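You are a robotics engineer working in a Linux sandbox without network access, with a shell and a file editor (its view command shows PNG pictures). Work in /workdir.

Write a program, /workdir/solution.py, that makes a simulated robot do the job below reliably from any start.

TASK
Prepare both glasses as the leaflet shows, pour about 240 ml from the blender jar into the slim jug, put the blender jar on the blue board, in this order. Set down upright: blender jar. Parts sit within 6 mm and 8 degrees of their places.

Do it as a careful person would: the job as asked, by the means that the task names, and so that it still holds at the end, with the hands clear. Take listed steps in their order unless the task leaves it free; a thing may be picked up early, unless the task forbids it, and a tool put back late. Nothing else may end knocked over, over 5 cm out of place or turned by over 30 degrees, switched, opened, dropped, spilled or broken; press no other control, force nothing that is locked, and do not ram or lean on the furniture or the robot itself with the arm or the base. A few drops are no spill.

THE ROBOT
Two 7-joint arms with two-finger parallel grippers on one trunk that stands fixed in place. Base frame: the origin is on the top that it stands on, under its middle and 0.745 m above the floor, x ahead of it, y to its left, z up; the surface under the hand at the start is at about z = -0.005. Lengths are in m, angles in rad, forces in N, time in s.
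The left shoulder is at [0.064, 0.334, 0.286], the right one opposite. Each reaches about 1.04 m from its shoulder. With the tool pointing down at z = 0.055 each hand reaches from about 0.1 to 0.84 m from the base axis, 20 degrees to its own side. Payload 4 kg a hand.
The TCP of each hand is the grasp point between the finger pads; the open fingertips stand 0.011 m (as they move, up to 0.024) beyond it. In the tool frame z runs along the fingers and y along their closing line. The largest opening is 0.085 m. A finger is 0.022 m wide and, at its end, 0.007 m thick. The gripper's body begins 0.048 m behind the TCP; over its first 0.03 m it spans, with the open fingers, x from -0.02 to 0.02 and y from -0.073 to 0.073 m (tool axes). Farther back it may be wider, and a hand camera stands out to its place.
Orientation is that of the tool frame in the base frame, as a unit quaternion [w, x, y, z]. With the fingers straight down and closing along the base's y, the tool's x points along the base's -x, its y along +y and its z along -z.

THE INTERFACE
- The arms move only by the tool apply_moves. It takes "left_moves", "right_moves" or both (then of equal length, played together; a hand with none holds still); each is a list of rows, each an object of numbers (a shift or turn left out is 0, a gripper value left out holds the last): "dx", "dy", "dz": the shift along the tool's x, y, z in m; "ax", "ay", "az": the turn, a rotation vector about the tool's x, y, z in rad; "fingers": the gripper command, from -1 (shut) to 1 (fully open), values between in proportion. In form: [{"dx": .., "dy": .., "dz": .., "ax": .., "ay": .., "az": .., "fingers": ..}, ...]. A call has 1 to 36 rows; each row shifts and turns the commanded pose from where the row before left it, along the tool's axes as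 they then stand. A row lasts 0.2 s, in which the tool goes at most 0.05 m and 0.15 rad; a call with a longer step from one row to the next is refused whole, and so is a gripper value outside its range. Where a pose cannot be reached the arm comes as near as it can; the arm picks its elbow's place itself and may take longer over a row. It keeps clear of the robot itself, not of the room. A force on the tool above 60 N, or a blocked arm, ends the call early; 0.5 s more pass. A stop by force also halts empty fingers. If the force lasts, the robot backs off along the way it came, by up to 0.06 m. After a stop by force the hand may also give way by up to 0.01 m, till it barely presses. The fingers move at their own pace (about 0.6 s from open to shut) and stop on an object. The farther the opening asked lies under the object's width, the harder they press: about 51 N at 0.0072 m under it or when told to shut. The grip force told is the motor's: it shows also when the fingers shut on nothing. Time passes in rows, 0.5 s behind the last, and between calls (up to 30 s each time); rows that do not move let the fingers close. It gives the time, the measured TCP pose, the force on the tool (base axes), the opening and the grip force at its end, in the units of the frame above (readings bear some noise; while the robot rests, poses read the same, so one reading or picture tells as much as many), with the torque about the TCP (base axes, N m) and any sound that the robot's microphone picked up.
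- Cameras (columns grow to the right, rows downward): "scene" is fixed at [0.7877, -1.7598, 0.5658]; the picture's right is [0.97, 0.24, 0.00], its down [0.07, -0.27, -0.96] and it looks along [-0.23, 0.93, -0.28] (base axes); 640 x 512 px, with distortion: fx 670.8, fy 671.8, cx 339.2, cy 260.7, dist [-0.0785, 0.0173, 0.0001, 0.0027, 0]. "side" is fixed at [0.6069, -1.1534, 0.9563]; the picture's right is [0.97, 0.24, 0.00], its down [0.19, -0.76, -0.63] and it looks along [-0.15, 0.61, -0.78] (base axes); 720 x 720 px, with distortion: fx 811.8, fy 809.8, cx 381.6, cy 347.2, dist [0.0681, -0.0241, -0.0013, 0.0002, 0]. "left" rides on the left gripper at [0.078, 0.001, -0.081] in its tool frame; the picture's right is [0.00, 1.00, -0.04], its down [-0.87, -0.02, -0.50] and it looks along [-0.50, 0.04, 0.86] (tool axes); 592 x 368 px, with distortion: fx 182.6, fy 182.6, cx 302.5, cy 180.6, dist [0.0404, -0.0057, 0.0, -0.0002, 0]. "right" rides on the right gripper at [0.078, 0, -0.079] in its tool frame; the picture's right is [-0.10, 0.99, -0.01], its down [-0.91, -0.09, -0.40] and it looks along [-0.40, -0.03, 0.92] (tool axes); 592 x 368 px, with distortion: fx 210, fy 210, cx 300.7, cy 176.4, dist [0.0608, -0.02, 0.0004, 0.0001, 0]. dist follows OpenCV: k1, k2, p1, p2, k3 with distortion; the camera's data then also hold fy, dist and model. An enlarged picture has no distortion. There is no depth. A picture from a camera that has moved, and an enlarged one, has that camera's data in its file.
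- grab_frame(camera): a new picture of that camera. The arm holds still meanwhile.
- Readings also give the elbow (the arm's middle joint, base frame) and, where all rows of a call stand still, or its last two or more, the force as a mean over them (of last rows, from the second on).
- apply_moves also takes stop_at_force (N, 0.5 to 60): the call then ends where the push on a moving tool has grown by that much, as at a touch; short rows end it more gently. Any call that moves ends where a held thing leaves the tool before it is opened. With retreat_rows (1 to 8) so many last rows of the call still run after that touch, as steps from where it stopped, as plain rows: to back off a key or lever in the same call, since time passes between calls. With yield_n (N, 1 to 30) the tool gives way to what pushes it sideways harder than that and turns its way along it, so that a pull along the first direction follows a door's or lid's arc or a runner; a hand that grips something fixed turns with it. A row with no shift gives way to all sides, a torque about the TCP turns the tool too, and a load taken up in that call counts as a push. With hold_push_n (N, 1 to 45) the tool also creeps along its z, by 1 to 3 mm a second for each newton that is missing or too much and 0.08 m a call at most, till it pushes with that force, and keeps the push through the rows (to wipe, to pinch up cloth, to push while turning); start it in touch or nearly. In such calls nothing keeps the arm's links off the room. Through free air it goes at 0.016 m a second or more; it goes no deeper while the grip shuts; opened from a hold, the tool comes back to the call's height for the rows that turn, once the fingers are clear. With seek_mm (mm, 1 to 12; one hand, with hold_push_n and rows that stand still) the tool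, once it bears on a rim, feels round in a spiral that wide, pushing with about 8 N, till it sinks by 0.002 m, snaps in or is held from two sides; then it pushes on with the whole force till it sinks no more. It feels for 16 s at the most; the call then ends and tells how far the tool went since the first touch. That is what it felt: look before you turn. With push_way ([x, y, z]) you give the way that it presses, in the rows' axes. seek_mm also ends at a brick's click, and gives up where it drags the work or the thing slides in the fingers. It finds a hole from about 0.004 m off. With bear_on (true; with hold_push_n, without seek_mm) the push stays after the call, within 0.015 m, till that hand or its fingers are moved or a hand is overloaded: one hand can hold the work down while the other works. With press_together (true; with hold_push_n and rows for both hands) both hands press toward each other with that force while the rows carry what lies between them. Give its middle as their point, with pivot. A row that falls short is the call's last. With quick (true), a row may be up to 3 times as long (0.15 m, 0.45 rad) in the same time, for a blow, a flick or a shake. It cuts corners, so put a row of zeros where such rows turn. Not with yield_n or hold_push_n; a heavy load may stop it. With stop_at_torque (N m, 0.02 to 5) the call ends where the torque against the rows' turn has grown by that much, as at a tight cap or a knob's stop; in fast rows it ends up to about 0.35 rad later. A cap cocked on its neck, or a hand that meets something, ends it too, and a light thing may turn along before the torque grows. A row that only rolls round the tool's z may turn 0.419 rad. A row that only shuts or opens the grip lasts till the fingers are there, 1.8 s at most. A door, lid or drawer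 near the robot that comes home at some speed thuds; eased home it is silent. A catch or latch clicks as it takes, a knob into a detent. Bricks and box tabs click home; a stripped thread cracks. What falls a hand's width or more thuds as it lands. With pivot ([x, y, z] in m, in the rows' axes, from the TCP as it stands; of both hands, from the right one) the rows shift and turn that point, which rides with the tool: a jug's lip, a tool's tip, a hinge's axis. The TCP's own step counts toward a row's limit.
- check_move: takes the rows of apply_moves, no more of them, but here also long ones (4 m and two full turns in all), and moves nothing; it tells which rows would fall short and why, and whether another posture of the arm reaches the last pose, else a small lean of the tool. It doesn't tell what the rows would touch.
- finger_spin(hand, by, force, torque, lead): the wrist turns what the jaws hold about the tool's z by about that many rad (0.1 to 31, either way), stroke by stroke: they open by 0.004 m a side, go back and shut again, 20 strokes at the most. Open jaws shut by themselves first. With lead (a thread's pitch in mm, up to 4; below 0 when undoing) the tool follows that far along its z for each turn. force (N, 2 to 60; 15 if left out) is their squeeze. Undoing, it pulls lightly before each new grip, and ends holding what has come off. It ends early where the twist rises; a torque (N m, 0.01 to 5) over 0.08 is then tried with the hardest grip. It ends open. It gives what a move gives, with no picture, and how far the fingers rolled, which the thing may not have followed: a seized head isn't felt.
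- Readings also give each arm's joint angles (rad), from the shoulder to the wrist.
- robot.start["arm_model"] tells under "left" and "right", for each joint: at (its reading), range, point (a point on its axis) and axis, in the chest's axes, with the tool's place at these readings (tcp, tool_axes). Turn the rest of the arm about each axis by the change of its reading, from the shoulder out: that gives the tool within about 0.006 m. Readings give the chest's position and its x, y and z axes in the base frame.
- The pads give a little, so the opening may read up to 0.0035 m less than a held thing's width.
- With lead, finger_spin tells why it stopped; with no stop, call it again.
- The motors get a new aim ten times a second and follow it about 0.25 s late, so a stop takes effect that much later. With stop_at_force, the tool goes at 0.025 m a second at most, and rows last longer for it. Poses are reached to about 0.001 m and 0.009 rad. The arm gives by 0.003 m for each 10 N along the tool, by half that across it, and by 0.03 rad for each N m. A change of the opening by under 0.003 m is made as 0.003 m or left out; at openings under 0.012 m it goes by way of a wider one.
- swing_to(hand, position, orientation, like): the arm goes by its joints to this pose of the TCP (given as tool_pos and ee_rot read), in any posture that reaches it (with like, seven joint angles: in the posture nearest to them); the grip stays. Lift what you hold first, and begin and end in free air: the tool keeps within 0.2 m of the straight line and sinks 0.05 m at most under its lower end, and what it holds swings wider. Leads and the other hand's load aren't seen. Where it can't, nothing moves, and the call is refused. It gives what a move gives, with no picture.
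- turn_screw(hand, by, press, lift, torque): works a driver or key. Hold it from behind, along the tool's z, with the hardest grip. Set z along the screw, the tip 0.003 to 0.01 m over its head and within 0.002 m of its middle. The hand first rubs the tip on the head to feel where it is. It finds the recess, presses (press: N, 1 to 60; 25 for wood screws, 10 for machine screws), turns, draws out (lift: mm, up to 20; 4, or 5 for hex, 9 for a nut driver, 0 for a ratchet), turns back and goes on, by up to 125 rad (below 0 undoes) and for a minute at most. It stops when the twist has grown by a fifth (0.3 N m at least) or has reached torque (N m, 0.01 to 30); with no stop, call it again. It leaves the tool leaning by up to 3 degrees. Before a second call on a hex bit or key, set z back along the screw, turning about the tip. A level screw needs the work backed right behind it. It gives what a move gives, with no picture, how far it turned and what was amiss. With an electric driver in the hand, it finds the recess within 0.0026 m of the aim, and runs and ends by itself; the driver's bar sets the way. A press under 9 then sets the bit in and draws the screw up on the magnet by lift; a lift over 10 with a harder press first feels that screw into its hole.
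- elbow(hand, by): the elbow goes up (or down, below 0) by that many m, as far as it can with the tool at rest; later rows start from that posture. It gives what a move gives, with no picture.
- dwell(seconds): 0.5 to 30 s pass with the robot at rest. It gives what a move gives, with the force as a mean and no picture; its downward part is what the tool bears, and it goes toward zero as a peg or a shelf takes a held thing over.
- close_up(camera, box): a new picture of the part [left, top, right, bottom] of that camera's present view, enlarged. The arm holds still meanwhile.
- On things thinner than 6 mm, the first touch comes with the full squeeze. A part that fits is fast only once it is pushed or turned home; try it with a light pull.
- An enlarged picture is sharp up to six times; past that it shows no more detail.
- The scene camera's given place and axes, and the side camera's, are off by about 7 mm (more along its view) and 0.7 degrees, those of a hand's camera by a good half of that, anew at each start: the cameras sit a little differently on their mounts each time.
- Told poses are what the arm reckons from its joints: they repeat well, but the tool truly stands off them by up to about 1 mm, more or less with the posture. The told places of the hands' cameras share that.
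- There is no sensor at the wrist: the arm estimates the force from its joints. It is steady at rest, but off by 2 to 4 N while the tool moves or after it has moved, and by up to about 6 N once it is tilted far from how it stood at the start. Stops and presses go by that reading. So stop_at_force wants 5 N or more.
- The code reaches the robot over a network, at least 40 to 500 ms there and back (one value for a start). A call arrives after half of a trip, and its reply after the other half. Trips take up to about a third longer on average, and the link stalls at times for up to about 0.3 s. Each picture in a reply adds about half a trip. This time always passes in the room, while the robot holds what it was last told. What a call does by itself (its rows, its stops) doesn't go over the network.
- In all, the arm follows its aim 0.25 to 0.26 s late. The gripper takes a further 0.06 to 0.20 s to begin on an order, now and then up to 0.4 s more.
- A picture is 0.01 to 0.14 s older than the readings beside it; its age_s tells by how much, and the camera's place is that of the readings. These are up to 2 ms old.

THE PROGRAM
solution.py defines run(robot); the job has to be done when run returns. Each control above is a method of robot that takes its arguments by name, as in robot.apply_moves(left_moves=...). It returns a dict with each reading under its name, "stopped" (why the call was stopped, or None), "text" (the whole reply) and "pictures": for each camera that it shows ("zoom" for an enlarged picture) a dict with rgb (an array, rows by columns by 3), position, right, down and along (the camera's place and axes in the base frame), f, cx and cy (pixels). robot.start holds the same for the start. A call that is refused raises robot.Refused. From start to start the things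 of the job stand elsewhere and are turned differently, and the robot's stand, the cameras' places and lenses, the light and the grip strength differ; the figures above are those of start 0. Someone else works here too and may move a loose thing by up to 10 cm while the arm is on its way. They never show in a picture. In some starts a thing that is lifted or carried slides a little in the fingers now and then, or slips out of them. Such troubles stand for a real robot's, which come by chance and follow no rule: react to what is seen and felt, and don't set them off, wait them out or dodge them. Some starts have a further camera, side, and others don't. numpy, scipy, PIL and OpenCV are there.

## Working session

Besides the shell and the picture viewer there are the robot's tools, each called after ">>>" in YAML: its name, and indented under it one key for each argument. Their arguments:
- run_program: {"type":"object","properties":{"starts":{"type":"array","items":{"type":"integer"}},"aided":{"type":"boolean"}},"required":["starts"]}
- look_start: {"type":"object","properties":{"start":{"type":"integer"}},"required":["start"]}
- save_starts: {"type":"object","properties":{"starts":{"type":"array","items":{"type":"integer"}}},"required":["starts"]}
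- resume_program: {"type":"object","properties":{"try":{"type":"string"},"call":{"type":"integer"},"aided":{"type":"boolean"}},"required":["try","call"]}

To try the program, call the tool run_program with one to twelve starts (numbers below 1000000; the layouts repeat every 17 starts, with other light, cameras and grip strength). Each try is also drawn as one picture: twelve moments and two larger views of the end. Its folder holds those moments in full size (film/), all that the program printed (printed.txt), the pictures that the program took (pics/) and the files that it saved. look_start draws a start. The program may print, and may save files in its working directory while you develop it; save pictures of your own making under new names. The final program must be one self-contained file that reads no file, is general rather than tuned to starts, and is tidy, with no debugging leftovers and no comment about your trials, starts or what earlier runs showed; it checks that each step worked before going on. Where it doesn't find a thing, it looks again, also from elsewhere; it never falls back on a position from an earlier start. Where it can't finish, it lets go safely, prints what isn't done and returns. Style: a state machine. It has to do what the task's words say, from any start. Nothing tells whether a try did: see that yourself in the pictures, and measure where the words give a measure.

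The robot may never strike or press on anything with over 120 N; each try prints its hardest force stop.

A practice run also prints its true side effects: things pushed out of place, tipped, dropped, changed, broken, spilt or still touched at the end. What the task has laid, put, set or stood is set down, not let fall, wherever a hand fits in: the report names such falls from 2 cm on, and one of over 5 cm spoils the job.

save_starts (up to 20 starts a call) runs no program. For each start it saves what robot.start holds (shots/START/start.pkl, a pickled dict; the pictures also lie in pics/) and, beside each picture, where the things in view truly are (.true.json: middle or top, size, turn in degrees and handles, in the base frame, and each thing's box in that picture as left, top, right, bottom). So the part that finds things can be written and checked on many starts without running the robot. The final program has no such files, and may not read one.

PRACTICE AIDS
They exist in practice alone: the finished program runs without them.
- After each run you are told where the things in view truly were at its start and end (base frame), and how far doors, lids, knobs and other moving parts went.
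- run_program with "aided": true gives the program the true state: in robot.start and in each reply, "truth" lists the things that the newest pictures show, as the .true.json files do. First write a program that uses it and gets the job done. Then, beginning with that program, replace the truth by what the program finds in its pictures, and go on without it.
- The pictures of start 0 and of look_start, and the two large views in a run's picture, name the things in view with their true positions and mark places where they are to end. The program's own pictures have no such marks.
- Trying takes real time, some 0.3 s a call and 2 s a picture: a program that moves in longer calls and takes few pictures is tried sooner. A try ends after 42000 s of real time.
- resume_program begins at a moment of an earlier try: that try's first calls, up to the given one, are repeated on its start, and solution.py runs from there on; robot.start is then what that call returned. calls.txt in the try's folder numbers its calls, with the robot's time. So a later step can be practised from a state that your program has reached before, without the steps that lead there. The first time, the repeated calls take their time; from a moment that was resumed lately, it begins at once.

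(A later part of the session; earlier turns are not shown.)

```bash
cd /workdir && cat src/d_shapes.py src/e_find.py src/f_juice.py src/g_plan.py src/h_bench.py
```

```text
# ---------------------------------------------------------------- the things

ROUND = np.exp(1j * np.linspace(0, 2 * np.pi, 73))
BOARD_HALF, BOARD_TOP = (0.35, 0.185), 0.007
SEATS, SEAT_TOP, SAUCER_FLOOR, GLASS_HEIGHT = (-0.062, 0.062), 0.012, 0.004, 0.079
JAR_RADIUS, JAR_HEIGHT, JUG_RADIUS, JUG_HEIGHT = 0.045, 0.113, 0.034, 0.136
ICE_RIDGES = [np.array(ridge) / 1000 for ridge in (
    (-3.6 + 14.2j, -2.1 + 10.6j, 1.9 + 8.7j, 6.6 + 8.7j), (2.8 + 1.9j, 7.5 + 0.9j, 11.9 - 1.7j, 14.7 - 4.9j),
    (1.9 - 1.3j, 0.6 - 6j, -0.4 - 9.8j, -0.6 - 13.2j), (-10.8 + 7.9j, -4.7 + 7.4j, -1.3 + 5.3j, 2.3j),
    (5.8 - 7j, 6.6 - 9.8j, 9.4 - 11.5j))]
ICE_SKIN = np.array([way / np.linalg.norm(way, 7) * (0.0179, 0.0165, 0.0148)
                     for way in product(np.linspace(-1, 1, 9), repeat=3) if max(map(abs, way)) == 1])


def oblong(x, y):
    return np.array([x + 1j * y, -x + 1j * y, -x - 1j * y, x - 1j * y, x + 1j * y])


def bar(inner, outer, half):
    """A handle's top bar from above: two sides and a round end."""
    return np.r_[inner - 1j * half, outer - half - 1j * half * ROUND[:37:4], inner + 1j * half]


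def fixed(outlines):
    return lambda eye: outlines


def ice_cube(eye):
    """A rounded cube's outline as the eye sees it, and the ridges on its top that tell which way round it lies."""
    shadow = (ICE_SKIN + (ICE_SKIN - eye) * ICE_SKIN[:, 2:] / (eye[2] - ICE_SKIN[:, 2:]))[:, :2]
    hull = cv2.convexHull(np.float32(shadow * 1000))[:, 0] @ [0.001, 0.001j]
    return {0.0: [np.r_[hull, hull[0]]], 0.014: ICE_RIDGES}


# count: how many there are; period: the turn after which it looks the same (0: round); rest: the height of its
# origin where it waits; sure: the score that proves it; posts: upright cylinders (x, y, top, radius, height) round it.
Kind = namedtuple("Kind", "name count period rest sure posts shape")
STAND = Kind("stand", 1, np.pi, 0.0, 0.45, tuple((x, 0, SEAT_TOP, 0.07, SEAT_TOP) for x in SEATS),
             fixed({0.0115: [oblong(0.122, 0.062)] + [0.041 * ROUND + x for x in SEATS]}))
SAUCER = Kind("saucer", 2, 0, 0.0, 0.6, ((0, 0, 0.018, 0.05, 0.018),),
              fixed({0.016: [0.05 * ROUND, 0.0463 * ROUND], 0.004: [0.0393 * ROUND]}))
GLASS = Kind("glass", 2, 0, 0.0, 0.75, ((0, 0, GLASS_HEIGHT, 0.037, GLASS_HEIGHT),),
             fixed({0.078: [0.0358 * ROUND, 0.0346 * ROUND], 0.003: [0.035 * ROUND]}))
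DISH = Kind("ice dish", 1, np.pi, 0.0, 0.9, tuple((x, 0, 0.012, 0.042, 0.012) for x in (-0.029, 0.029)),
            fixed({0.011: [0.0695 * ROUND.real + 0.0425j * ROUND.imag]}))
ICE = Kind("ice cube", 2, 2 * np.pi, 0.019, 0.58, ((0, 0, 0.015, 0.02, 0.03),), ice_cube)
LIME = Kind("lime wheel", 2, np.pi, 0.0355, 0.7, tuple((x, 0, 0.022, 0.008, 0.044) for x in (-0.014, 0, 0.014)),
            fixed({0.0: [oblong(0.022, 0.0032)]}))
JAR = Kind("blender jar", 1, 2 * np.pi, 0.0, 0.75,
           ((0, 0, JAR_HEIGHT, JAR_RADIUS, 0.05), (0, 0, 0.063, 0.039, 0.063), (0.066, 0, 0.11, 0.015, 0.075)),
           fixed({JAR_HEIGHT: [JAR_RADIUS * ROUND], 0.104: [bar(0.046, 0.08, 0.0063)]}))
JUG = Kind("slim jug", 1, 2 * np.pi, 0.0, 0.6, ((0, 0, JUG_HEIGHT, 0.036, JUG_HEIGHT), (0.058, 0, 0.125, 0.015, 0.09)),
           fixed({0.135: [0.0335 * ROUND], 0.123: [0.031 * ROUND], 0.118: [bar(0.036, 0.071, 0.006)],
                  0.108: [0.0315 * ROUND], 0.003: [0.0322 * ROUND, 0.0265 * ROUND]}))


def on_stand(kind, side):
    """Where the leaflet puts this part, in the stand's frame (y away from the reader)."""
    foot = np.array([SEATS[side], 0, SEAT_TOP + SAUCER_FLOOR])
    if kind is LIME:
        angle = rad((150, 30)[side])
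        return Pose(foot + 0.035 * toward(angle) + (GLASS_HEIGHT - 0.0045) * UP, yawed(angle))
    return Pose(foot + {SAUCER: -SAUCER_FLOOR, GLASS: 0.0, ICE: 0.019}[kind] * UP, np.eye(3))


def skin(kind):
    """Points (x, y, z, 0) round the tops and feet of the thing's posts."""
    return np.array([(x + radius * spot.real, y + radius * spot.imag, z, 0)
                     for x, y, top, radius, height in kind.posts for z in (top, top - height) for spot in ROUND[:-1:4]])


def look_alike_turns(kind):
    return np.arange(0, 2 * np.pi - 0.01, kind.period or rad(15))


def telling_turns(kind, step):
    return np.arange(0, max(kind.period - 0.01, 0.01), step)


# ---------------------------------------------------------------- finding them

def blue_board(views):
    """Roughly where the board lies: the oblong that covers the most blue. Its y points away from the first view."""
    frame, step = Pose(np.array([0.4, 0.0, BOARD_TOP]), np.eye(3)), 0.008
    plane = grid(frame, 1.4, step)
    blue = np.zeros(plane.shape[:2], np.float32)
    for view in views:
        rgb, clear = view.sample(plane)
        tint = np.log((rgb[..., 2] + 15) / (rgb[..., 0] + 15))
        blue = np.maximum(blue, clear * np.clip((tint - np.median(tint[clear > 0.5]) - 0.2) / 0.2, 0, 1))
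    fits = []
    for angle in rad(np.arange(0, 180, 2)):
        local = grid(STILL, 0.42, step) @ yawed(angle)
        cover = cv2.filter2D(blue, -1, np.float32((np.abs(local[..., :2]) < BOARD_HALF).all(2)))
        fits.append(Match(Pose(plane.reshape(-1, 3)[cover.argmax()], yawed(angle)), cover.max() * step ** 2))
    board, area = max(fits, key=lambda fit: fit.score)
    if area < np.prod(BOARD_HALF):
        raise Trouble("the blue board is not in sight")
    return board if board.R[:, 1] @ (board.p - views[0].pose.p) > 0 else Pose(board.p, board.R @ yawed(np.pi))


def sweep(score, values):
    """The middle of the peak that the score has over these values, and the peak's height."""
    scores = np.array([score(value) for value in values])
    near = np.abs(np.arange(len(values)) - scores.argmax()) < 4
    return np.average(values, weights=near * np.maximum(scores - 0.8 * scores.max(), 1e-12)), scores.max()


def green_spots(views, frame, count):
    """Where in the frame's xy plane the views agree that there is something lime green."""
    plane = grid(frame, 0.45, 0.002)
    green = cv2.GaussianBlur(sum(rgb[..., 0] * clear for rgb, clear in (view.greens().sample(plane) for view in views)), (0, 0), 5)
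    found = []
    for _ in range(count):
        found.append(Match(Pose(plane.reshape(-1, 3)[green.argmax()], frame.R), green.max()))
        green[apart(plane, found[-1].pose.p) < 0.04] = 0
    return found


def fit(kind, view, guess, reach):
    """The best match for the thing near the guess, however it is turned, in a close picture."""
    views = [view.greens() if kind is LIME else view]
    rough = scan(kind.shape, views, guess, reach, 0.001, telling_turns(kind, rad(5)))[0].pose
    turns = rad(np.arange(-6, 7)) if kind.period else [0.0]
    return max((scan(kind.shape, views, spun(rough, quarter * np.pi / 2), 0.003, 0.0005, turns)[0]
                for quarter in range(4 if kind is ICE else 1)), key=lambda match: match.score)


class Eye:
    """The camera on the right hand."""

    def __init__(self, robot, arm):
        self.robot, self.arm = robot, arm
        self.lens = View(robot.start["pictures"]["right"])
        self.place = chain(inverse(arm.pose), self.lens.told)
        self.mount = STILL

    def stance(self, point, swivel, tilt):
        """The tool pose that has the camera at this point."""
        R = yawed(self.arm.home_heading(point) + rad(swivel)) @ FINGERS_DOWN @ pitched(rad(tilt))
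        return Pose(point - R @ self.place.p, R)

    def picture(self, points=None):
        """A new picture: all that the camera sees, or enlarged round these points."""
        if points is None:
            picture = self.robot.grab_frame(camera="right")["pictures"]["right"]
        else:
            self.lens.pose = chain(self.arm.pose, self.place)
            pixels, size = self.lens.project(points), np.array(self.lens.rgb.shape[1::-1])
            first = np.clip(pixels.min(0), 0, size - 40)
            box = [int(v) for v in (*first, *np.clip(pixels.max(0), first + 40, size))]
            picture = self.robot.close_up(camera="right", box=box)["pictures"]["zoom"]
        balls = hand_balls(self.arm.width) + (0, 0, 0, 0.004)
        return View(picture, self.mount, placed_at(inverse(self.place), balls[balls[:, 2] > -0.085]))

    def picture_of(self, kind, pose, margin=0.02):
        points = placed_at(pose, skin(kind))[:, :3]
        return self.picture(np.vstack([points + margin * way for way in toward(rad(np.arange(0, 360, 45)))]))


# ---------------------------------------------------------------- the juice

WANTED_ML, CLOSE_ENOUGH_ML = 240, 20
Bore = namedtuple("Bore", "floor top radius flare")
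BORES = {JAR: Bore(0.022, JAR_HEIGHT, 0.0425, 0.083), JUG: Bore(0.004, JUG_HEIGHT, 0.029, 0.0)}


def bore_radius(bore, z):
    return bore.radius - bore.flare * (bore.top - z)


def millilitres(bore, level, tilt=0.0):
    """What the vessel holds when the juice stands at this level on the wall toward which it is tilted."""
    z = np.linspace(bore.floor, bore.top, 400)
    radius = bore_radius(bore, z)
    chord = np.clip(((level - z) / max(np.tan(tilt), 1e-3) - bore_radius(bore, level)) / radius, -1, 1)
    return 1e6 * (bore.top - bore.floor) * np.mean(radius ** 2 * (np.arccos(-chord) + chord * np.sqrt(1 - chord ** 2)))


def brim_tilt(ml):
    """The tilt at which this much juice just reaches the jar's lip."""
    tilts = rad(np.arange(88, 0, -1))
    return np.interp(ml, [millilitres(BORES[JAR], JAR_HEIGHT, tilt) for tilt in tilts], tilts)


def juice_level(bore, sights):
    """The height at which the juice's edge fits all (view, vessel's pose) pairs, and how well it fits."""
    def score(z):
        edge = fixed({0.0: [bore_radius(bore, z) * np.exp(1j * np.linspace(-1, 1, 25))]})
        return np.mean([scan(edge, [view], Pose(pose.p + z * UP, yawed(bearing(pose.p - view.pose.p))), 0, 0.0006)[0].score
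                        for view, pose in sights])

    return sweep(score, np.arange(bore.floor, bore.top - 0.008, 0.001))


def pouring(jug, side, skew, tilt):
    """The jar's pose at this tilt, with its lip over the jug's middle and its wall just clear of the jug's rim.

    The jar is at the bearing `side` from the jug, and its handle is turned by `skew` from there.
    """
    back = np.interp(tilt, rad([20, 28, 45, 70]), [0.01, 0.0, 0.003, 0.006])
    wall = max(tilt, rad(20)) + BORES[JAR].flare
    above = max(0.012, (JUG_RADIUS - 0.003 + 0.007 / np.cos(wall) - back) / np.tan(wall))
    back += 0.08 * max(rad(20) - tilt, 0)
    R = yawed(side) @ pitched(-tilt)
    lip = jug.p + (JUG_HEIGHT + above) * UP + back * toward(side)
    return Pose(lip - R @ (-JAR_RADIUS, 0, JAR_HEIGHT), R @ yawed(skew))


def pour_tilts(have_ml, pour_ml):
    """One tilt for each row. A thin stream clings to the jar, so it starts briskly and is cut off briskly."""
    first, last = brim_tilt(have_ml) - rad(6), brim_tilt(have_ml - pour_ml) + rad(5)
    along = np.linspace(0, 1, int((last - first) / rad(2.9)) + 2)
    return np.r_[first + (last - first) * along * (1.25 - 0.25 * along), last - rad([0, 8, 16, 20])]


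# ---------------------------------------------------------------- grips and ways

def pinch(spot, width, lean, roll=0, swivel=0):
    """The tool's pose on a thing with the fingertips at this spot; the angles are in degrees."""
    R = yawed(rad(swivel)) @ pitched(rad(lean)) @ yawed(rad(roll)) @ FINGERS_DOWN
    return backed(Pose(np.array(spot, float), R), fingertip(width))


def on_handle(lean, roll=0, swivel=0):
    """A pinch on the bend of the jar's handle or, from aside, on its upright."""
    spot, beyond = ((0.075, 0, 0.07), 0.016) if swivel else ((0.069, 0, 0.093), 0.024)
    return backed(pinch(spot, 0.013, lean, roll, swivel), -beyond)


POURING_HOLDS = ([on_handle(lean) for lean in range(10, 61, 10)]
                 + [on_handle(lean, 0, swivel) for lean in (45, 60) for swivel in (-50, -25, 25, 50)])
ROCKING_HOLD = pinch((0, 0, 0.051), 0.072, -20)
ICE_RELEASE = Pose(np.array([0.003, -0.0005, 0.035]), pitched(rad(4)))

# The openings to come with, to ask for, to expect and to leave with; lead: the length of the straight way in and out.
Grip = namedtuple("Grip", "open ask width release lead holds")
GRIPS = {
    SAUCER: Grip(0.014, 0.0, 0.004, 0.013, 0.035, [pinch((0.0412, 0, 0.0075), 0.004, 37, roll) for roll in (-90, 90)]),
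    GLASS: Grip(WIDEST, 0.064, 0.072, WIDEST, 0.04, [pinch((0, 0, 0.045), 0.072, lean) for lean in (-15, 0, 15)]),
    ICE: Grip(0.044, 0.026, 0.033, 0.038, 0.06, [pinch((-0.0015, 0, -0.005), 0.033, -4, roll) for roll in (0, 180)]),
    LIME: Grip(0.025, 0.003, 0.006, 0.02, 0.042,
               [backed(pinch((0, 0, 0), 0.006, lean), 0.0085) for lean in range(-30, 31, 5)]),
    JAR: Grip(0.028, 0.0, 0.013, 0.026, 0.04, POURING_HOLDS + [on_handle(lean, 180) for lean in range(-40, 31, 10)])}
Plan = namedtuple("Plan", "strain choice")


def shortlist(plans, count):
    return sorted(plans, key=lambda plan: plan.strain)[:count]


def easiest(plans):
    return shortlist(plans, 1)[0]


class Space:
    """Rates poses and ways by how near they come to things and to the joints' ends. A strain of 1 is too near."""

    def __init__(self, arm, board, things):
        self.arm, self.board = arm, board
        self.posts = np.vstack([np.zeros((0, 5))] + [placed_at(pose, kind.posts) for kind, pose in things])

    def crowding(self, balls, spare=None):
        """The strain from the posts, except those round the point `spare`, and from the leaflet behind the board."""
        posts = self.posts if spare is None else self.posts[apart(self.posts[:, :3], spare) > self.posts[:, 3]]
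        out = np.stack([apart(balls[:, None, :3], posts[:, :3]) - posts[:, 3], balls[:, None, 2] - posts[:, 2]])
        _, y, z, radius = placed_at(inverse(self.board), balls).T
        leaflet = np.maximum(BOARD_HALF[1] + 0.005 + 0.4 * z - y, z - 0.27)
        gaps = np.column_stack([np.linalg.norm(np.maximum(out, 0), axis=0) + np.minimum(out.max(0), 0), leaflet])
        return np.exp(-(gaps - radius[:, None]).min(0) / 0.006).sum()

    def strain(self, poses, balls, spare=None):
        reach = np.exp(-self.arm.ease(poses) / 0.15)
        return reach + self.crowding(np.vstack([placed_at(pose, balls) for pose in poses]), spare)

    def grasp(self, kind, pose, hold):
        grip, tool = GRIPS[kind], chain(pose, hold)
        return self.strain([tool, backed(tool, grip.lead), shifted(tool, 0.03 * UP)], hand_balls(grip.open), pose.p)

    def route(self, kind, hold, start, goal):
        """The tool poses that carry the thing level, and no higher than need be, from above start to above goal."""
        grip = GRIPS[kind]
        balls = np.vstack([hand_balls(grip.width), placed_at(inverse(hold), skin(kind))])
        line, spin = goal.p - start.p, bearing((goal.R @ start.R.T)[:, 0])
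        plans = []
        for angle, rise, slope, bow in product((spin, spin - np.copysign(2 * np.pi, spin)), np.arange(0, 0.13, 0.025),
                                               (0.2, 1.0), (0.0, -0.1, 0.1)):
            t = np.linspace(0, 1, int(max(abs(angle) / 0.25, (np.linalg.norm(line) + 2 * abs(bow)) / 0.025, 10)) + 2)
            points = start.p + np.outer(t, line) + np.outer(np.sin(np.pi * t), bow * toward(bearing(line) + np.pi / 2))
            points[:, 2] = np.minimum(start.p[2] + slope * t, goal.p[2] + slope * (1 - t))
            points[:, 2] = np.minimum(points[:, 2], max(start.p[2], goal.p[2]) + rise) + grip.lead
            poses = [chain(Pose(point, yawed(part * angle) @ start.R), hold) for part, point in zip(t, points)]
            plans.append(Plan(self.strain(poses, balls) + rise + 1.5 * abs(bow) + 0.02 * abs(angle), poses))
        return easiest(plans)

    def transfer(self, kind, source, goal):
        """The hold, and the look-alike poses of source and goal, that make the part easiest to move."""
        plans = []
        for hold in GRIPS[kind].holds:
            ends = [shortlist((Plan(self.grasp(kind, spun(end, angle), hold), spun(end, angle))
                               for angle in look_alike_turns(kind)), 2) for end in (source, goal)]
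            plans += [Plan(a.strain + b.strain + hold.R[2, 2] + 1, (hold, a.choice, b.choice)) for a, b in product(*ends)]
        return easiest(Plan(strain + self.route(kind, *choice).strain, choice) for strain, choice in shortlist(plans, 6))

    def pours(self, jug):
        """For each pouring hold, the easiest (hold, side, skew) to pour with."""
        ways = [(side, skew, [pouring(jug, side, skew, tilt) for tilt in rad([0, 20, 30, 45, 60, 80])])
                for side, skew in product(rad(np.arange(0, 360, 7.5)), rad([0, -30, 30]))]
        ways = [(self.crowding(np.vstack([placed_at(jar, skin(JAR)) for jar in way[2]]), jug.p), *way) for way in ways]
        ways = sorted(ways, key=lambda way: way[0])[:60]
        balls = hand_balls(GRIPS[JAR].width)
        return [easiest(Plan(crowding + self.strain([chain(jar, hold) for jar in jars], balls) + 0.2 * abs(skew),
                             (hold, side, skew)) for crowding, side, skew, jars in ways) for hold in POURING_HOLDS]

    def pour_from(self, jar, pours):
        """The easiest of these pours, counting the grasp of the jar where it stands."""
        return easiest(Plan(pour.strain + self.grasp(JAR, jar, pour.choice[0]), pour.choice) for pour in pours)

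    def standing_place(self, jar, hold, next_use=lambda pose: 0.0):
        """A free place near the jar, well inside the board, where it can be stood with this hold."""
        spots = [spot for spot in grid(self.board, BOARD_HALF[0], 0.025).reshape(-1, 3)
                 if inside(self.board, spot, JAR_RADIUS + 0.015)
                 and np.all(apart(self.posts[:, :3], spot) - self.posts[:, 3] > JAR_RADIUS + 0.01)]
        if not spots:
            raise Trouble("there is no free place for the jar on the board")
        poses = [Pose(spot, yawed(angle)) for spot in sorted(spots, key=lambda spot: apart(spot, jar.p))[:25]
                 for angle in rad(np.arange(0, 360, 20))]
        plans = [Plan(self.grasp(JAR, pose, hold) + self.crowding(placed_at(pose, skin(JAR))) + apart(pose.p, jar.p), pose)
                 for pose in poses]
        plans = shortlist((Plan(strain + next_use(pose), pose) for strain, pose in shortlist(plans, 200)), 12)
        return easiest(Plan(strain + self.route(JAR, hold, jar, pose).strain, pose) for strain, pose in plans)


def inside(board, point, margin):
    return np.all(np.abs((point - board.p) @ board.R)[:2] < np.array(BOARD_HALF) - margin)


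# ---------------------------------------------------------------- the bench

# The camera's places over the board (x, y, height), each with the hand's swivel and tilt in degrees.
VIEWPOINTS = [((0.0, 0.0, 0.4), -17, 17), ((-0.17, 0.0, 0.34), -110, 25), ((0.12, -0.1, 0.32), -105, 0),
              ((0.03, -0.14, 0.33), -60, 42), ((0.2, 0.02, 0.33), -30, 40), ((0.12, 0.04, 0.34), 65, 15),
              ((-0.1, -0.08, 0.32), 90, 45), ((-0.03, -0.03, 0.31), 25, -5)]
CRUISE, LOOK_HEIGHT = 0.19, 0.29


class Bench:
    """Keeps track of where the things are, and looks for them."""

    def __init__(self, arm, eye, board):
        self.arm, self.eye, self.board = arm, eye, board
        self.stand = None
        self.loose = {}
        self.placed = set()
        self.surveys = 0

    def things(self):
        loose = [(kind, pose) for kind, poses in self.loose.items() for pose in poses[:self.missing(kind)]]
        return loose + [(kind, chain(self.stand, on_stand(kind, side))) for kind, side in self.placed]

    def missing(self, kind):
        return kind.count - sum((kind, side) in self.placed for side in (0, 1))

    def space(self):
        return Space(self.arm, self.board, self.things())

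    def go(self, pose, width):
        """Bring the empty hand to this pose, over the tops of the things."""
        arm, height = self.arm, self.board.p[2] + CRUISE
        start, goal = (shifted(end, max(height - end.p[2], 0) * UP) for end in (arm.aim, pose))
        middle = self.eye.stance(self.board.p + (LOOK_HEIGHT + 0.01) * UP, 0, 0)
        straight = arm.ease(arm.way(start, goal)) > min(arm.ease([start, goal]), 0.1) - 0.15
        arm.move(start, *([] if straight else [middle]), goal, pose, width=width, rest=3)

    def look_from(self, point):
        space = self.space()
        stances = [(self.eye.stance(point, swivel, tilt), 0.0005 * abs(swivel) + 0.002 * abs(tilt - 20))
                   for swivel, tilt in product(range(-90, 91, 30), (28, 20, 12, 4))]
        self.go(easiest(Plan(space.strain([pose], hand_balls(WIDEST)) + cost, pose) for pose, cost in stances).choice, WIDEST)
        self.arm.raise_elbow()

    def look_at(self, kind, guess, aside=0.0):
        """A close picture from above the guess, and the thing's pose in it (None if it isn't there)."""
        self.look_from(at_height(guess.p + aside, self.board.p[2] + LOOK_HEIGHT))
        view = self.eye.picture_of(kind, guess, 0.022)
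        pose, score = fit(kind, view, guess, 0.02)
        if kind is STAND and score > kind.sure:
            pose = self.note_stand(pose)
        return view, pose if score > kind.sure else None

    def note_stand(self, pose):
        self.stand = pose if pose.R[:, 0] @ self.board.R[:, 0] > 0 else spun(pose, np.pi)
        self.loose[STAND] = [self.stand]
        return self.stand

    def raise_board(self, by):
        self.board, self.stand = shifted(self.board, by * UP), shifted(self.stand, by * UP)
        self.loose = {kind: [shifted(pose, by * UP) for pose in poses] for kind, poses in self.loose.items()}

    def survey(self):
        """Picture the board from all round, each time from other places, and note the likely places of all things."""
        views, aside = [], 0.025 * min(self.surveys, 1) * toward(2.4 * self.surveys)
        for place, swivel, tilt in VIEWPOINTS:
            self.go(self.eye.stance(self.board.p + self.board.R @ place + aside, swivel, tilt), WIDEST)
            views.append(self.eye.picture())
        self.surveys += 1
        if self.eye.mount is STILL:
            self.eye.mount = camera_mount(views, self.board)
            for view in views:
                view.pose = chain(view.told, self.eye.mount)
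        self.board = scan(fixed({0.0: [oblong(*BOARD_HALF)]}), views, self.board, 0.1, 0.003, rad(np.arange(-6, 6.1, 0.5)))[0].pose
        self.loose = {}
        self.note_stand(scan(STAND.shape, views, self.board, 0.4, 0.002, telling_turns(STAND, rad(4)))[0].pose)
        if self.surveys == 1:
            self.raise_board(sweep(lambda z: scan(STAND.shape, views, shifted(self.stand, z * UP), 0.008, 0.001)[0].score,
                                   np.arange(-0.021, 0.022, 0.003))[0])
        for kind in (JAR, SAUCER, DISH, GLASS, JUG, LIME, ICE):
            self.loose[kind] = self.likely_places(kind, views)[:self.missing(kind) + 2 * (self.surveys > 1)]

    def likely_places(self, kind, views):
        frame = shifted(self.board, kind.rest * UP)
        if kind is LIME:
            matches = green_spots(views, frame, 16)
        else:
            matches = scan(kind.shape, views, frame, 0.42, 0.002, telling_turns(kind, rad(15)), 16)
        matches.sort(key=lambda match: -match.score * (1 if inside(self.board, match.pose.p, 0) else 0.2))
        taken = [pose.p for other, pose in self.things() if other not in (STAND, DISH)]
        places = [pose for pose, _ in matches if all(apart(pose.p, point) > 0.03 for point in taken)]
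        if kind is ICE:
            return [Pose(at_height(post, frame.p[2]), frame.R) for post in placed_at(self.loose[DISH][0], DISH.posts)] + places
        return places

    def locate(self, kind):
        """The exact pose of a loose thing of this kind; of two, the one nearer to the robot."""
        for attempt in range(3):
            if attempt:
                self.survey()
            places, count = self.loose[kind], self.missing(kind)
            places[:count] = sorted(places[:count], key=lambda pose: apart(pose.p, self.arm.shoulder))
            while places:
                _, pose = self.look_at(kind, places[0])
                if pose and apart(pose.p, places[0].p) > 0.012:
                    _, pose = self.look_at(kind, pose)
                if pose:
                    places[0] = pose
                    return pose
                del places[0]
        raise Trouble(f"no {kind.name} is found")

    def seat(self, kind, side, aside=0.0):
        """Look at what bears this part. Returns the picture and the pose that the part is to have."""
        bearer = {SAUCER: STAND, GLASS: SAUCER}.get(kind, GLASS)
        expected = self.stand if bearer is STAND else chain(self.stand, on_stand(bearer, side))
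        view, pose = self.look_at(bearer, expected, aside)
        if pose is None:
            self.survey()
            raise Trouble(f"the {bearer.name} is not where it was")
        goal = chain(self.stand, on_stand(kind, side))
        return view, goal if bearer is STAND else shifted(goal, pose.p - expected.p)

    def juice(self, kind):
        """How many ml the jar or the jug holds, from two slanting looks into it."""
        pose, sights = self.locate(kind), []
        for angle in rad([-40, -170]):
            self.look_from(pose.p + self.board.R @ toward(angle) * 0.075 + 0.31 * UP)
            view = self.eye.picture_of(kind, pose, 0.008)
            sights.append((view, fit(kind, view, pose, 0.006).pose))
        level, score = juice_level(BORES[kind], sights)
        return millilitres(BORES[kind], level)
```

```bash
cd /workdir && cat src/i_job.py src/x_spy.py src/y_dry.py; sed -n 200,225p runs/020_start22/calls.txt | cut -c1-260
```

```text
# ---------------------------------------------------------------- the job

Load = namedtuple("Load", "kind hold source")
MOST_TROUBLES, MOST_TRIES = 10, 4


def misfit(kind, pose, goal):
    """How much of the allowed 6 mm and 8 degrees the part uses up."""
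    askew = abs(wrap(bearing((goal.R.T @ pose.R)[:, 0]), kind.period)) if kind.period else 0.0
    return max(apart(pose.p, goal.p) / 0.006, askew / rad(8))


class Job:
    """The state machine. A state is a method that returns the next state; a Trouble leads to `recover`."""

    def __init__(self, robot):
        self.robot = robot
        self.arm = Arm(robot)
        self.eye = Eye(robot, self.arm)
        self.bench = self.goal = self.load = self.pour_plan = self.jar_ml = None
        self.steps = [(kind, side) for kind in (SAUCER, GLASS, ICE, LIME, ICE) for side in (0, 1)]
        self.tries = Counter()
        self.height_known = False
        self.poured_ml = 0.0
        self.faults = []

    def run(self):
        state = self.survey
        while state:
            try:
                state = state()
            except (Trouble, self.robot.Refused) as trouble:
                print(f"{state.__name__}: {trouble}")
                self.tries["recover"] += 1
                state = self.recover if self.tries["recover"] <= MOST_TROUBLES + 2 else self.report

    # ------------------------------------------------------------ states: getting ready

    def survey(self):
        """Find the board and all that is on it."""
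        if self.tries["recover"]:
            views = [View(self.robot.grab_frame(camera="scene")["pictures"]["scene"]), self.eye.picture()]
        else:
            views = [View(self.robot.start["pictures"][camera]) for camera in ("scene", "right")]
        self.bench = Bench(self.arm, self.eye, blue_board(views))
        self.arm.swing(self.overhead())
        self.bench.survey()
        return self.touch

    def touch(self):
        """Feel the height of the stand, which the pictures give only to a few millimetres."""
        seat = chain(self.bench.locate(STAND), on_stand(SAUCER, 1)).p
        tool = Pose(seat + fingertip(0) * UP, yawed(self.arm.home_heading(seat)) @ FINGERS_DOWN)
        self.bench.go(backed(tool, 0.015), 0.0)
        self.arm.feel(backed(tool, -0.008), 5, 0.0015)
        error = self.arm.pose.p[2] - tool.p[2]
        self.arm.move(backed(tool, 0.02))
        if abs(error) > 0.005:
            raise Trouble("the stand is not felt where it is seen")
        self.bench.raise_board(error)
        self.height_known = True
        return self.inspect

    # ------------------------------------------------------------ states: the glasses

    def inspect(self):
        """Look at the place of the part whose turn it is, and choose what to do about it."""
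        if not self.steps:
            return self.gauge
        bench, step = self.bench, self.steps[0]
        kind, side = step
        if step not in bench.placed:
            _, self.goal = bench.seat(kind, side)
            return self.fetch
        for aside in (0.0, 0.03 * bench.stand.R @ on_stand(kind, side).R[:, 0]):
            view, self.goal = bench.seat(kind, side, aside)
            pose, score = fit(kind, view, self.goal, 0.018)
            if score > kind.sure:
                break
        else:
            bench.placed.remove(step)
            raise Trouble(f"the {kind.name} has not stayed in its place")
        off = misfit(kind, pose, self.goal)
        if off > 0.55 + 0.1 * self.tries[step] and self.tries[step] < MOST_TRIES:
            self.tries[step] += 1
            if kind is ICE:
                return self.rock
            bench.placed.remove(step)
            return self.take_part(pose)
        if off > 1:
            self.faults.append(f"the {kind.name} of glass {side + 1} is off its place")
        self.tries[step] += 1
        del self.steps[0]
        return self.inspect

    def fetch(self):
        """Find the next part and pick it up."""
        kind, _ = self.steps[0]
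        self.bench.locate(kind)
        return self.take_part(self.bench.loose[kind].pop(0))

    def place(self):
        """Carry the part to its place and leave it there."""
        kind, hold, source = self.load
        self.carry(source, self.goal)
        if kind is LIME:
            self.slot_in(self.goal)
        else:
            self.lower(self.goal)
        self.bench.placed.add(self.steps[0])
        self.release(slim=kind is ICE)
        return self.inspect

    def rock(self):
        """Lift the glass a little and tip it in short nudges till the ice has slid to the middle."""
        bench, arm, (_, side) = self.bench, self.arm, self.steps[0]
        glass, space = shifted(self.goal, -ICE.rest * UP), bench.space()
        glass = easiest(Plan(space.grasp(GLASS, spun(glass, angle), ROCKING_HOLD), spun(glass, angle))
                        for angle in look_alike_turns(GLASS)).choice
        self.grasp(GLASS, ROCKING_HOLD, glass)
        glass, tip, nudge = shifted(glass, 0.008 * UP), rad(2.4), None
        arm.move(chain(glass, ROCKING_HOLD), step=0.003, rest=2)
        middle = Pose(glass.p + ICE.rest * UP, self.goal.R)
        for _ in range(20):
            ice, score = fit(ICE, self.eye.picture_of(ICE, middle, 0.018), middle, 0.016)
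            askew, wanted = bearing((middle.R.T @ ice.R)[:, 0]), middle.p - ice.p
            if score < ICE.sure or misfit(ICE, ice, middle) < 0.4:
                break
            if abs(askew) > rad(3.2):
                glass, nudge = spun(glass, -np.clip(askew, -0.2, 0.2)), None
                arm.move(chain(glass, ROCKING_HOLD), swing=0.03, rest=2)
                continue
            if nudge is not None:
                slid = (nudge - wanted) @ unit(nudge)
                tip = min(tip + rad(np.interp(slid, [0.0004, 0.0015, 0.003, 0.006], [0.4, 0.05, 0.0, -0.3])), rad(6))
            nudge, tilt = wanted, turn(np.cross(UP, unit(wanted)) * tip)
            tipped = Pose(middle.p + tilt @ (glass.p - middle.p), tilt @ glass.R)
            arm.move(chain(tipped, ROCKING_HOLD), chain(glass, ROCKING_HOLD), rest=1)
        glass = Pose(chain(bench.stand, on_stand(GLASS, side)).p, glass.R)
        arm.move(chain(shifted(glass, 0.008 * UP), ROCKING_HOLD), step=0.001)
        self.lower(glass)
        self.release()
        return self.inspect

    # ------------------------------------------------------------ states: the juice

    def gauge(self):
        """Measure the juice, and pour if the jug lacks some."""
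        self.bench.locate(JUG)
        before, self.jar_ml = self.jar_ml, self.bench.juice(JAR)
        if self.tries["pour"]:
            self.poured_ml += before - self.jar_ml
        lacking = WANTED_ML - self.poured_ml
        return self.take_jar if min(lacking, self.jar_ml) > CLOSE_ENOUGH_ML and self.tries["pour"] < 3 else self.withdraw

    def take_jar(self):
        """Take the jar by its handle. If no hold for pouring can be reached, turn the jar first."""
        bench = self.bench
        bench.locate(JAR)
        jar, bench.loose[JAR] = bench.loose[JAR][0], []
        space = bench.space()
        pours = space.pours(bench.loose[JUG][0])
        plan = space.pour_from(jar, pours)
        if plan.strain < easiest(pours).strain + 0.5 * (1 + self.tries["turn"]):
            self.pour_plan = plan.choice
            self.grasp(JAR, plan.choice[0], jar)
            return self.pour
        holds = shortlist((Plan(space.grasp(JAR, jar, hold), hold) for hold in GRIPS[JAR].holds), 2)
        places = [space.standing_place(jar, hold, lambda pose: space.pour_from(pose, shortlist(pours, 4)).strain)
                  for _, hold in holds]
        hold, self.goal = easiest(Plan(a.strain + b.strain, (a.choice, b.choice)) for a, b in zip(holds, places)).choice
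        self.grasp(JAR, hold, jar)
        return self.turn_jar

    def turn_jar(self):
        self.stand_jar(self.load.source, self.goal)
        self.tries["turn"] += 1
        return self.take_jar

    def pour(self):
        """Bring the jar to the jug, tilt it as far as the lacking juice asks, and right it again."""
        arm, (hold, side, skew), jug = self.arm, self.pour_plan, self.bench.loose[JUG][0]

        def tools(tilts):
            return [chain(pouring(jug, side, skew, tilt), hold) for tilt in tilts]

        self.carry(self.load.source, shifted(pouring(jug, side, skew, 0.0), -GRIPS[JAR].lead * UP))
        self.eye.picture()
        tilts = pour_tilts(self.jar_ml, WANTED_ML - self.poured_ml)
        arm.move(*tools(np.linspace(0, tilts[0], 15)), rest=2)
        self.tries["pour"] += 1
        stopped = arm.follow(tools(np.r_[tilts[1:], np.linspace(tilts[-1], 0, 14)[1:]]))
        if stopped:
            raise Trouble(stopped)
        return self.park

    def park(self):
        """Stand the jar on the board."""
        jar = chain(self.arm.aim, inverse(self.load.hold))
        self.stand_jar(jar, self.bench.space().standing_place(jar, self.load.hold).choice)
        return self.gauge

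    # ------------------------------------------------------------ states: ending

    def recover(self):
        """Put back what is held, and go on from a fresh look while tries are left."""
        if self.load and self.holding():
            kind, hold, source = self.load
            self.carry(Pose(chain(self.arm.aim, inverse(hold)).p, yawed(bearing((self.arm.aim.R @ hold.R.T)[:, 0]))), source)
            self.lower(source)
            self.release()
        self.load = None
        if self.tries["recover"] >= MOST_TROUBLES:
            return self.withdraw
        if self.bench:
            self.arm.move(shifted(self.arm.aim, max(self.bench.board.p[2] + CRUISE - self.arm.aim.p[2], 0) * UP))
            self.arm.swing(self.overhead())
        return self.inspect if self.height_known else self.survey

    def withdraw(self):
        if self.bench:
            self.bench.go(self.overhead(), WIDEST)
        return self.report

    def report(self):
        undone = self.faults + [f"the {kind.name} of glass {side + 1}" for kind, side in dict.fromkeys(self.steps)]
        if abs(self.poured_ml - WANTED_ML) > CLOSE_ENOUGH_ML:
            undone.append(f"{WANTED_ML} ml in the jug ({self.poured_ml:.0f} ml are poured)")
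        print("Not done: " + "; ".join(undone) if undone else f"Done; the jug holds about {self.poured_ml:.0f} ml.")

    # ------------------------------------------------------------ handling

    def overhead(self):
        place, swivel, tilt = VIEWPOINTS[0]
        return self.eye.stance(self.bench.board.p + place, swivel, tilt)

    def take_part(self, source):
        kind, _ = self.steps[0]
        goal = chain(self.goal, ICE_RELEASE) if kind is ICE else self.goal
        hold, source, self.goal = self.bench.space().transfer(kind, source, goal).choice
        self.grasp(kind, hold, source)
        return self.place

    def holding(self):
        grip = GRIPS[self.load.kind]
        return abs(self.arm.width - grip.width) < (grip.width - grip.ask) / 2 + 0.0005

    def grasp(self, kind, hold, pose):
        arm, grip, tool = self.arm, GRIPS[kind], chain(pose, hold)
        self.bench.go(backed(tool, grip.lead + 0.01), grip.open)
        self.eye.picture_of(kind, pose)
        short = arm.feel(tool, 8)
        if short > 0.0005:
            arm.move(backed(arm.aim, 0.002))
        self.load = Load(kind, hold, pose)
        if short < 0.005:
            arm.jaws(grip.ask)
        if not self.holding():
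            self.release()
            raise Trouble(f"the {kind.name} is not in the fingers")

    def carry(self, start, goal):
        kind, hold, _ = self.load
        step, swing = (0.01, 0.07) if kind is JAR else (0.03, 0.14)
        route = self.bench.space().route(kind, hold, start, goal).choice
        self.arm.move(route[0], step=0.008, swing=swing)
        self.arm.move(*route[1:], chain(shifted(goal, GRIPS[kind].lead * UP), hold), step=step, swing=swing, rest=1)
        if not self.holding():
            raise Trouble(f"the {kind.name} has slipped out")

    def lower(self, goal):
        """Lower the load till it is borne."""
        if self.arm.feel(shifted(chain(goal, self.load.hold), -0.003 * UP), 6, 0.002) > 0.028:
            raise Trouble(f"something is in the way of the {self.load.kind.name}")

    def stand_jar(self, start, goal):
        self.carry(start, goal)
        self.lower(goal)
        self.bench.loose[JAR] = [goal]
        self.release()

    def slot_in(self, goal):
        """Feel along the lime wheel for its cut, and push that down over the rim."""
        for aside in (0.0, 0.0025, -0.0025, 0.005, -0.005, 0.0075, -0.0075):
            tool = chain(shifted(goal, aside * goal.R[:, 0] - 0.001 * UP), self.load.hold)
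            self.arm.move(Pose(at_height(tool.p, self.arm.aim.p[2]), tool.R))
            if self.arm.feel(tool, 5, 0.0015) < 0.016:
                return
            self.arm.move(shifted(self.arm.aim, 0.006 * UP))
        raise Trouble("the lime wheel does not go over the rim")

    def release(self, slim=False):
        """Open the fingers and draw them out; slim: narrowed again, to pass a glass's rim."""
        grip, self.load = GRIPS[self.load.kind], None
        self.arm.jaws(grip.release)
        if slim:
            self.arm.jaws(grip.ask)
        self.arm.move(backed(self.arm.aim, grip.lead + 0.01), step=0.012)

import pickle as _pickle, time as _time
np.set_printoptions(suppress=True,precision=4,linewidth=200)
class Spy:
    """dev wrapper: logs truth with each picture and reports unexplained moves"""
    def __init__(s,robot):
        s.r=robot; s.start=robot.start; s.Refused=robot.Refused; s.log=[]; s.tag=''; s.T=[]; s.t=0; s.p=np.zeros(3); s.n=0; s.last=robot.start; s.job=None; s.note(robot.start)
    def note(s,r):
        if 'time' in r: s.t=r['time']; s.p=np.array(r.get('right_tool_pos',s.p)); s.last=r if 'right_tool_pos' in r else s.last
        new=[t for t in r.get('truth',[]) if 'size' in t]
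        for name in set(t['name'] for t in new):
            A=[t for t in s.T if t['name']==name]; B=[t for t in new if t['name']==name]
            pairs=sorted((np.linalg.norm(np.subtract(a['centre'],b['centre'])),i,j) for i,a in enumerate(A) for j,b in enumerate(B))
            ua=set();ub=set()
            for d,i,j in pairs:
                if i in ua or j in ub or (d>0.01 and ('sweet' in name or len(A)<len(B))): continue
                ua.add(i);ub.add(j)
                if d>0.008 and np.linalg.norm(s.p-B[j]['centre'])>0.11: print('!!MOVED',s.n,s.t,name,A[i]['centre'],A[i]['yaw'],'->',B[j]['centre'],B[j]['yaw'],B[j]['tilt'],'hand',s.p)
                A[i].update(B[j])
            s.T+=[dict(b) for j,b in enumerate(B) if j not in ub]
    def __getattr__(s,name):
        def call(**kw):
            r=getattr(s.r,name)(**kw); s.n+=1; s.note(r)
            if r['stopped'] and 'as much as was asked' not in r['stopped']: print('!!STOP',s.n,s.t,r['stopped'][:110])
            for l in r['text'].split('\n'):
                if 'sound' in l or 'heard' in l or 'thud' in l: print('!!SOUND',s.n,s.t,l)
            if r['pictures']: s.log.append(dict(tag=s.tag,n=s.n,kw=kw,truth=[dict(t) for t in s.T],pos=s.last['right_tool_pos'],rot=s.last['right_ee_rot'],width=s.last['right_gripper_width'],joints=s.last['right_joint angles'],mount=tuple(s.job.eye.mount),guess=getattr(s.job,'_guess',None),hold=s.job.load and tuple(s.job.load.hold)))
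            return r
        return call
    def pose(s,kind,p):
        nm={'stand':'teak','glass':'juice glass','ice dish':'dish'}.get(kind.name,kind.name)
        t=min([t for t in s.T if nm in t['name']],key=lambda t:np.linalg.norm(t['centre']-p),default=None)
        if t is None: return None
        a=rad(t['yaw']); c=np.array(t['centre'])-{'blender jar':0.0205,'slim jug':0.0195}.get(t['name'],0)*toward(a)
        return Pose(c-(0 if kind.rest else t['size'][2]/2)*UP,yawed(a)),t['tilt']
    def err(s,kind,pose):
        q=s.pose(kind,pose.p)
        if q is None: return ''
        return 'true%s y%.0f t%s'%(((q[0].p-pose.p)@pose.R*1000).round(1),np.degrees(wrap(bearing((pose.R.T@q[0].R)[:,0]),kind.period or 1e-6)),q[1])
    def dump(s): _pickle.dump(s.log,open('log.pkl','wb'))

def _hook(owner,name,before=None,after=None):
    get=(lambda:owner[name]) if isinstance(owner,dict) else (lambda:getattr(owner,name)); f=get()
    def g(*a,**k):
        if before: before(*a,**k)
        r=f(*a,**k)
        if after: after(r,*a,**k)
        return r
    g.__name__=name
    owner.__setitem__(name,g) if isinstance(owner,dict) else setattr(owner,name,g)
def _hn(h): return 'b%.0f s%.0f f%d'%(np.degrees(np.arccos(-h.R[2,2]))*np.sign(-h.R[0,2]),np.degrees(wrap(bearing(h.R[:,1])-np.pi/2,np.pi)),h.R[1,1]<0)
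def run(robot):
    spy=Spy(robot); job=spy.job=Job(spy); P=lambda *a:print('  ',spy.n,*a)
    for nm in ('survey','touch','fetch','place','rock','gauge','take_jar','turn_jar','aim_jar','pour','park','recover','withdraw'):
        if hasattr(Job,nm): _hook(Job,nm,lambda j,nm=nm:(setattr(spy,'tag',nm),print(nm.upper(),spy.n,'t%.0f'%spy.t,j.steps[0][0].name+str(j.steps[0][1]) if j.steps else '')))
    _hook(Job,'inspect',lambda j:setattr(spy,'tag','inspect'))
    _hook(Eye,'picture_of',lambda e,kind,pose,*a,**k:setattr(job,'_guess',(kind.name,*pose)),lambda *a,**k:setattr(job,'_guess',None))
    _hook(globals(),'fit',after=lambda r,kind,view,guess,reach:P('fit',kind.name,'%.2f'%r.score,((r.pose.p-guess.p)@guess.R*1000).round(1)[:2],'%.0f'%np.degrees(wrap(bearing((guess.R.T@r.pose.R)[:,0]),kind.period or 1e-6)),spy.err(kind,r.pose)))
    _hook(globals(),'juice_level',after=lambda r,*a:P('level',np.array(r)))
    _hook(Bench,'raise_board',after=lambda r,b,by:P('z0 %.4f by %.4f'%(b.board.p[2],by),[t['foot_top_z'][1] for t in spy.T if 'board' in t['name']]))
    _hook(Bench,'survey',after=lambda r,b:P('survey',*['%s:%.0f'%(k.name,1000*apart(spy.pose(k,p.p)[0].p,p.p)) for k,p in b.things() if spy.pose(k,p.p)]))
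    def held(tag):
        def f(r,j,*a,**k):
            if j.load: P(tag,_hn(j.load.hold),'w',j.arm.width,j.arm.squeeze,'F',j.arm.force,spy.err(j.load.kind,chain(j.arm.pose,inverse(j.load.hold))),'j3 %.1f'%spy.last['right_joint angles'][2])
        return f
    for nm in ('grasp','carry','lower','slot_in','pour'): _hook(Job,nm,after=held(nm))
    _hook(Arm,'feel',after=lambda r,a,*x,**k:r>0.0005 and P('short %.1f'%(r*1000)))
    _hook(Space,'transfer',after=lambda r,*a:P('strain %.2f'%r.strain))
    if 'tweak' in globals(): tweak(spy,job)
    try: job.run()
    finally:
        if spy.T and job.bench and job.bench.stand:
            st=spy.pose(STAND,job.bench.stand.p)[0]
            for k in (SAUCER,GLASS,ICE,LIME): print('END',k.name,*[spy.err(k,chain(st,on_stand(k,i))) for i in (0,1)])
        print('FIN',spy.n,spy.t,_time.process_time()); spy.dump(); print(' '*2600)

def tweak(spy,job):
    globals()['pour_tilts']=lambda a,b:rad([3,4,3])
    def g(r,j):
        j.poured_ml=240
    _hook(Job,'park',after=g)
200 475.6 s apply_moves
201 475.8 s close_up
202 482.1 s apply_moves
203 482.4 s close_up
204 485.2 s apply_moves
205 486.5 s apply_moves
206 488.5 s apply_moves
207 494.1 s apply_moves
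208 494.3 s grab_frame
209 498.5 s apply_moves
210 503.0 s apply_moves
211 507.5 s apply_moves
212 515.1 s apply_moves
213 519.5 s apply_moves
214 520.9 s apply_moves
215 523.4 s apply_moves
216 526.3 s apply_moves
217 526.5 s close_up
218 532.2 s apply_moves
219 532.5 s close_up
220 535.2 s apply_moves
221 535.5 s close_up
222 538.6 s apply_moves
223 539.1 s close_up
224 542.4 s apply_moves
225 542.6 s close_up
```

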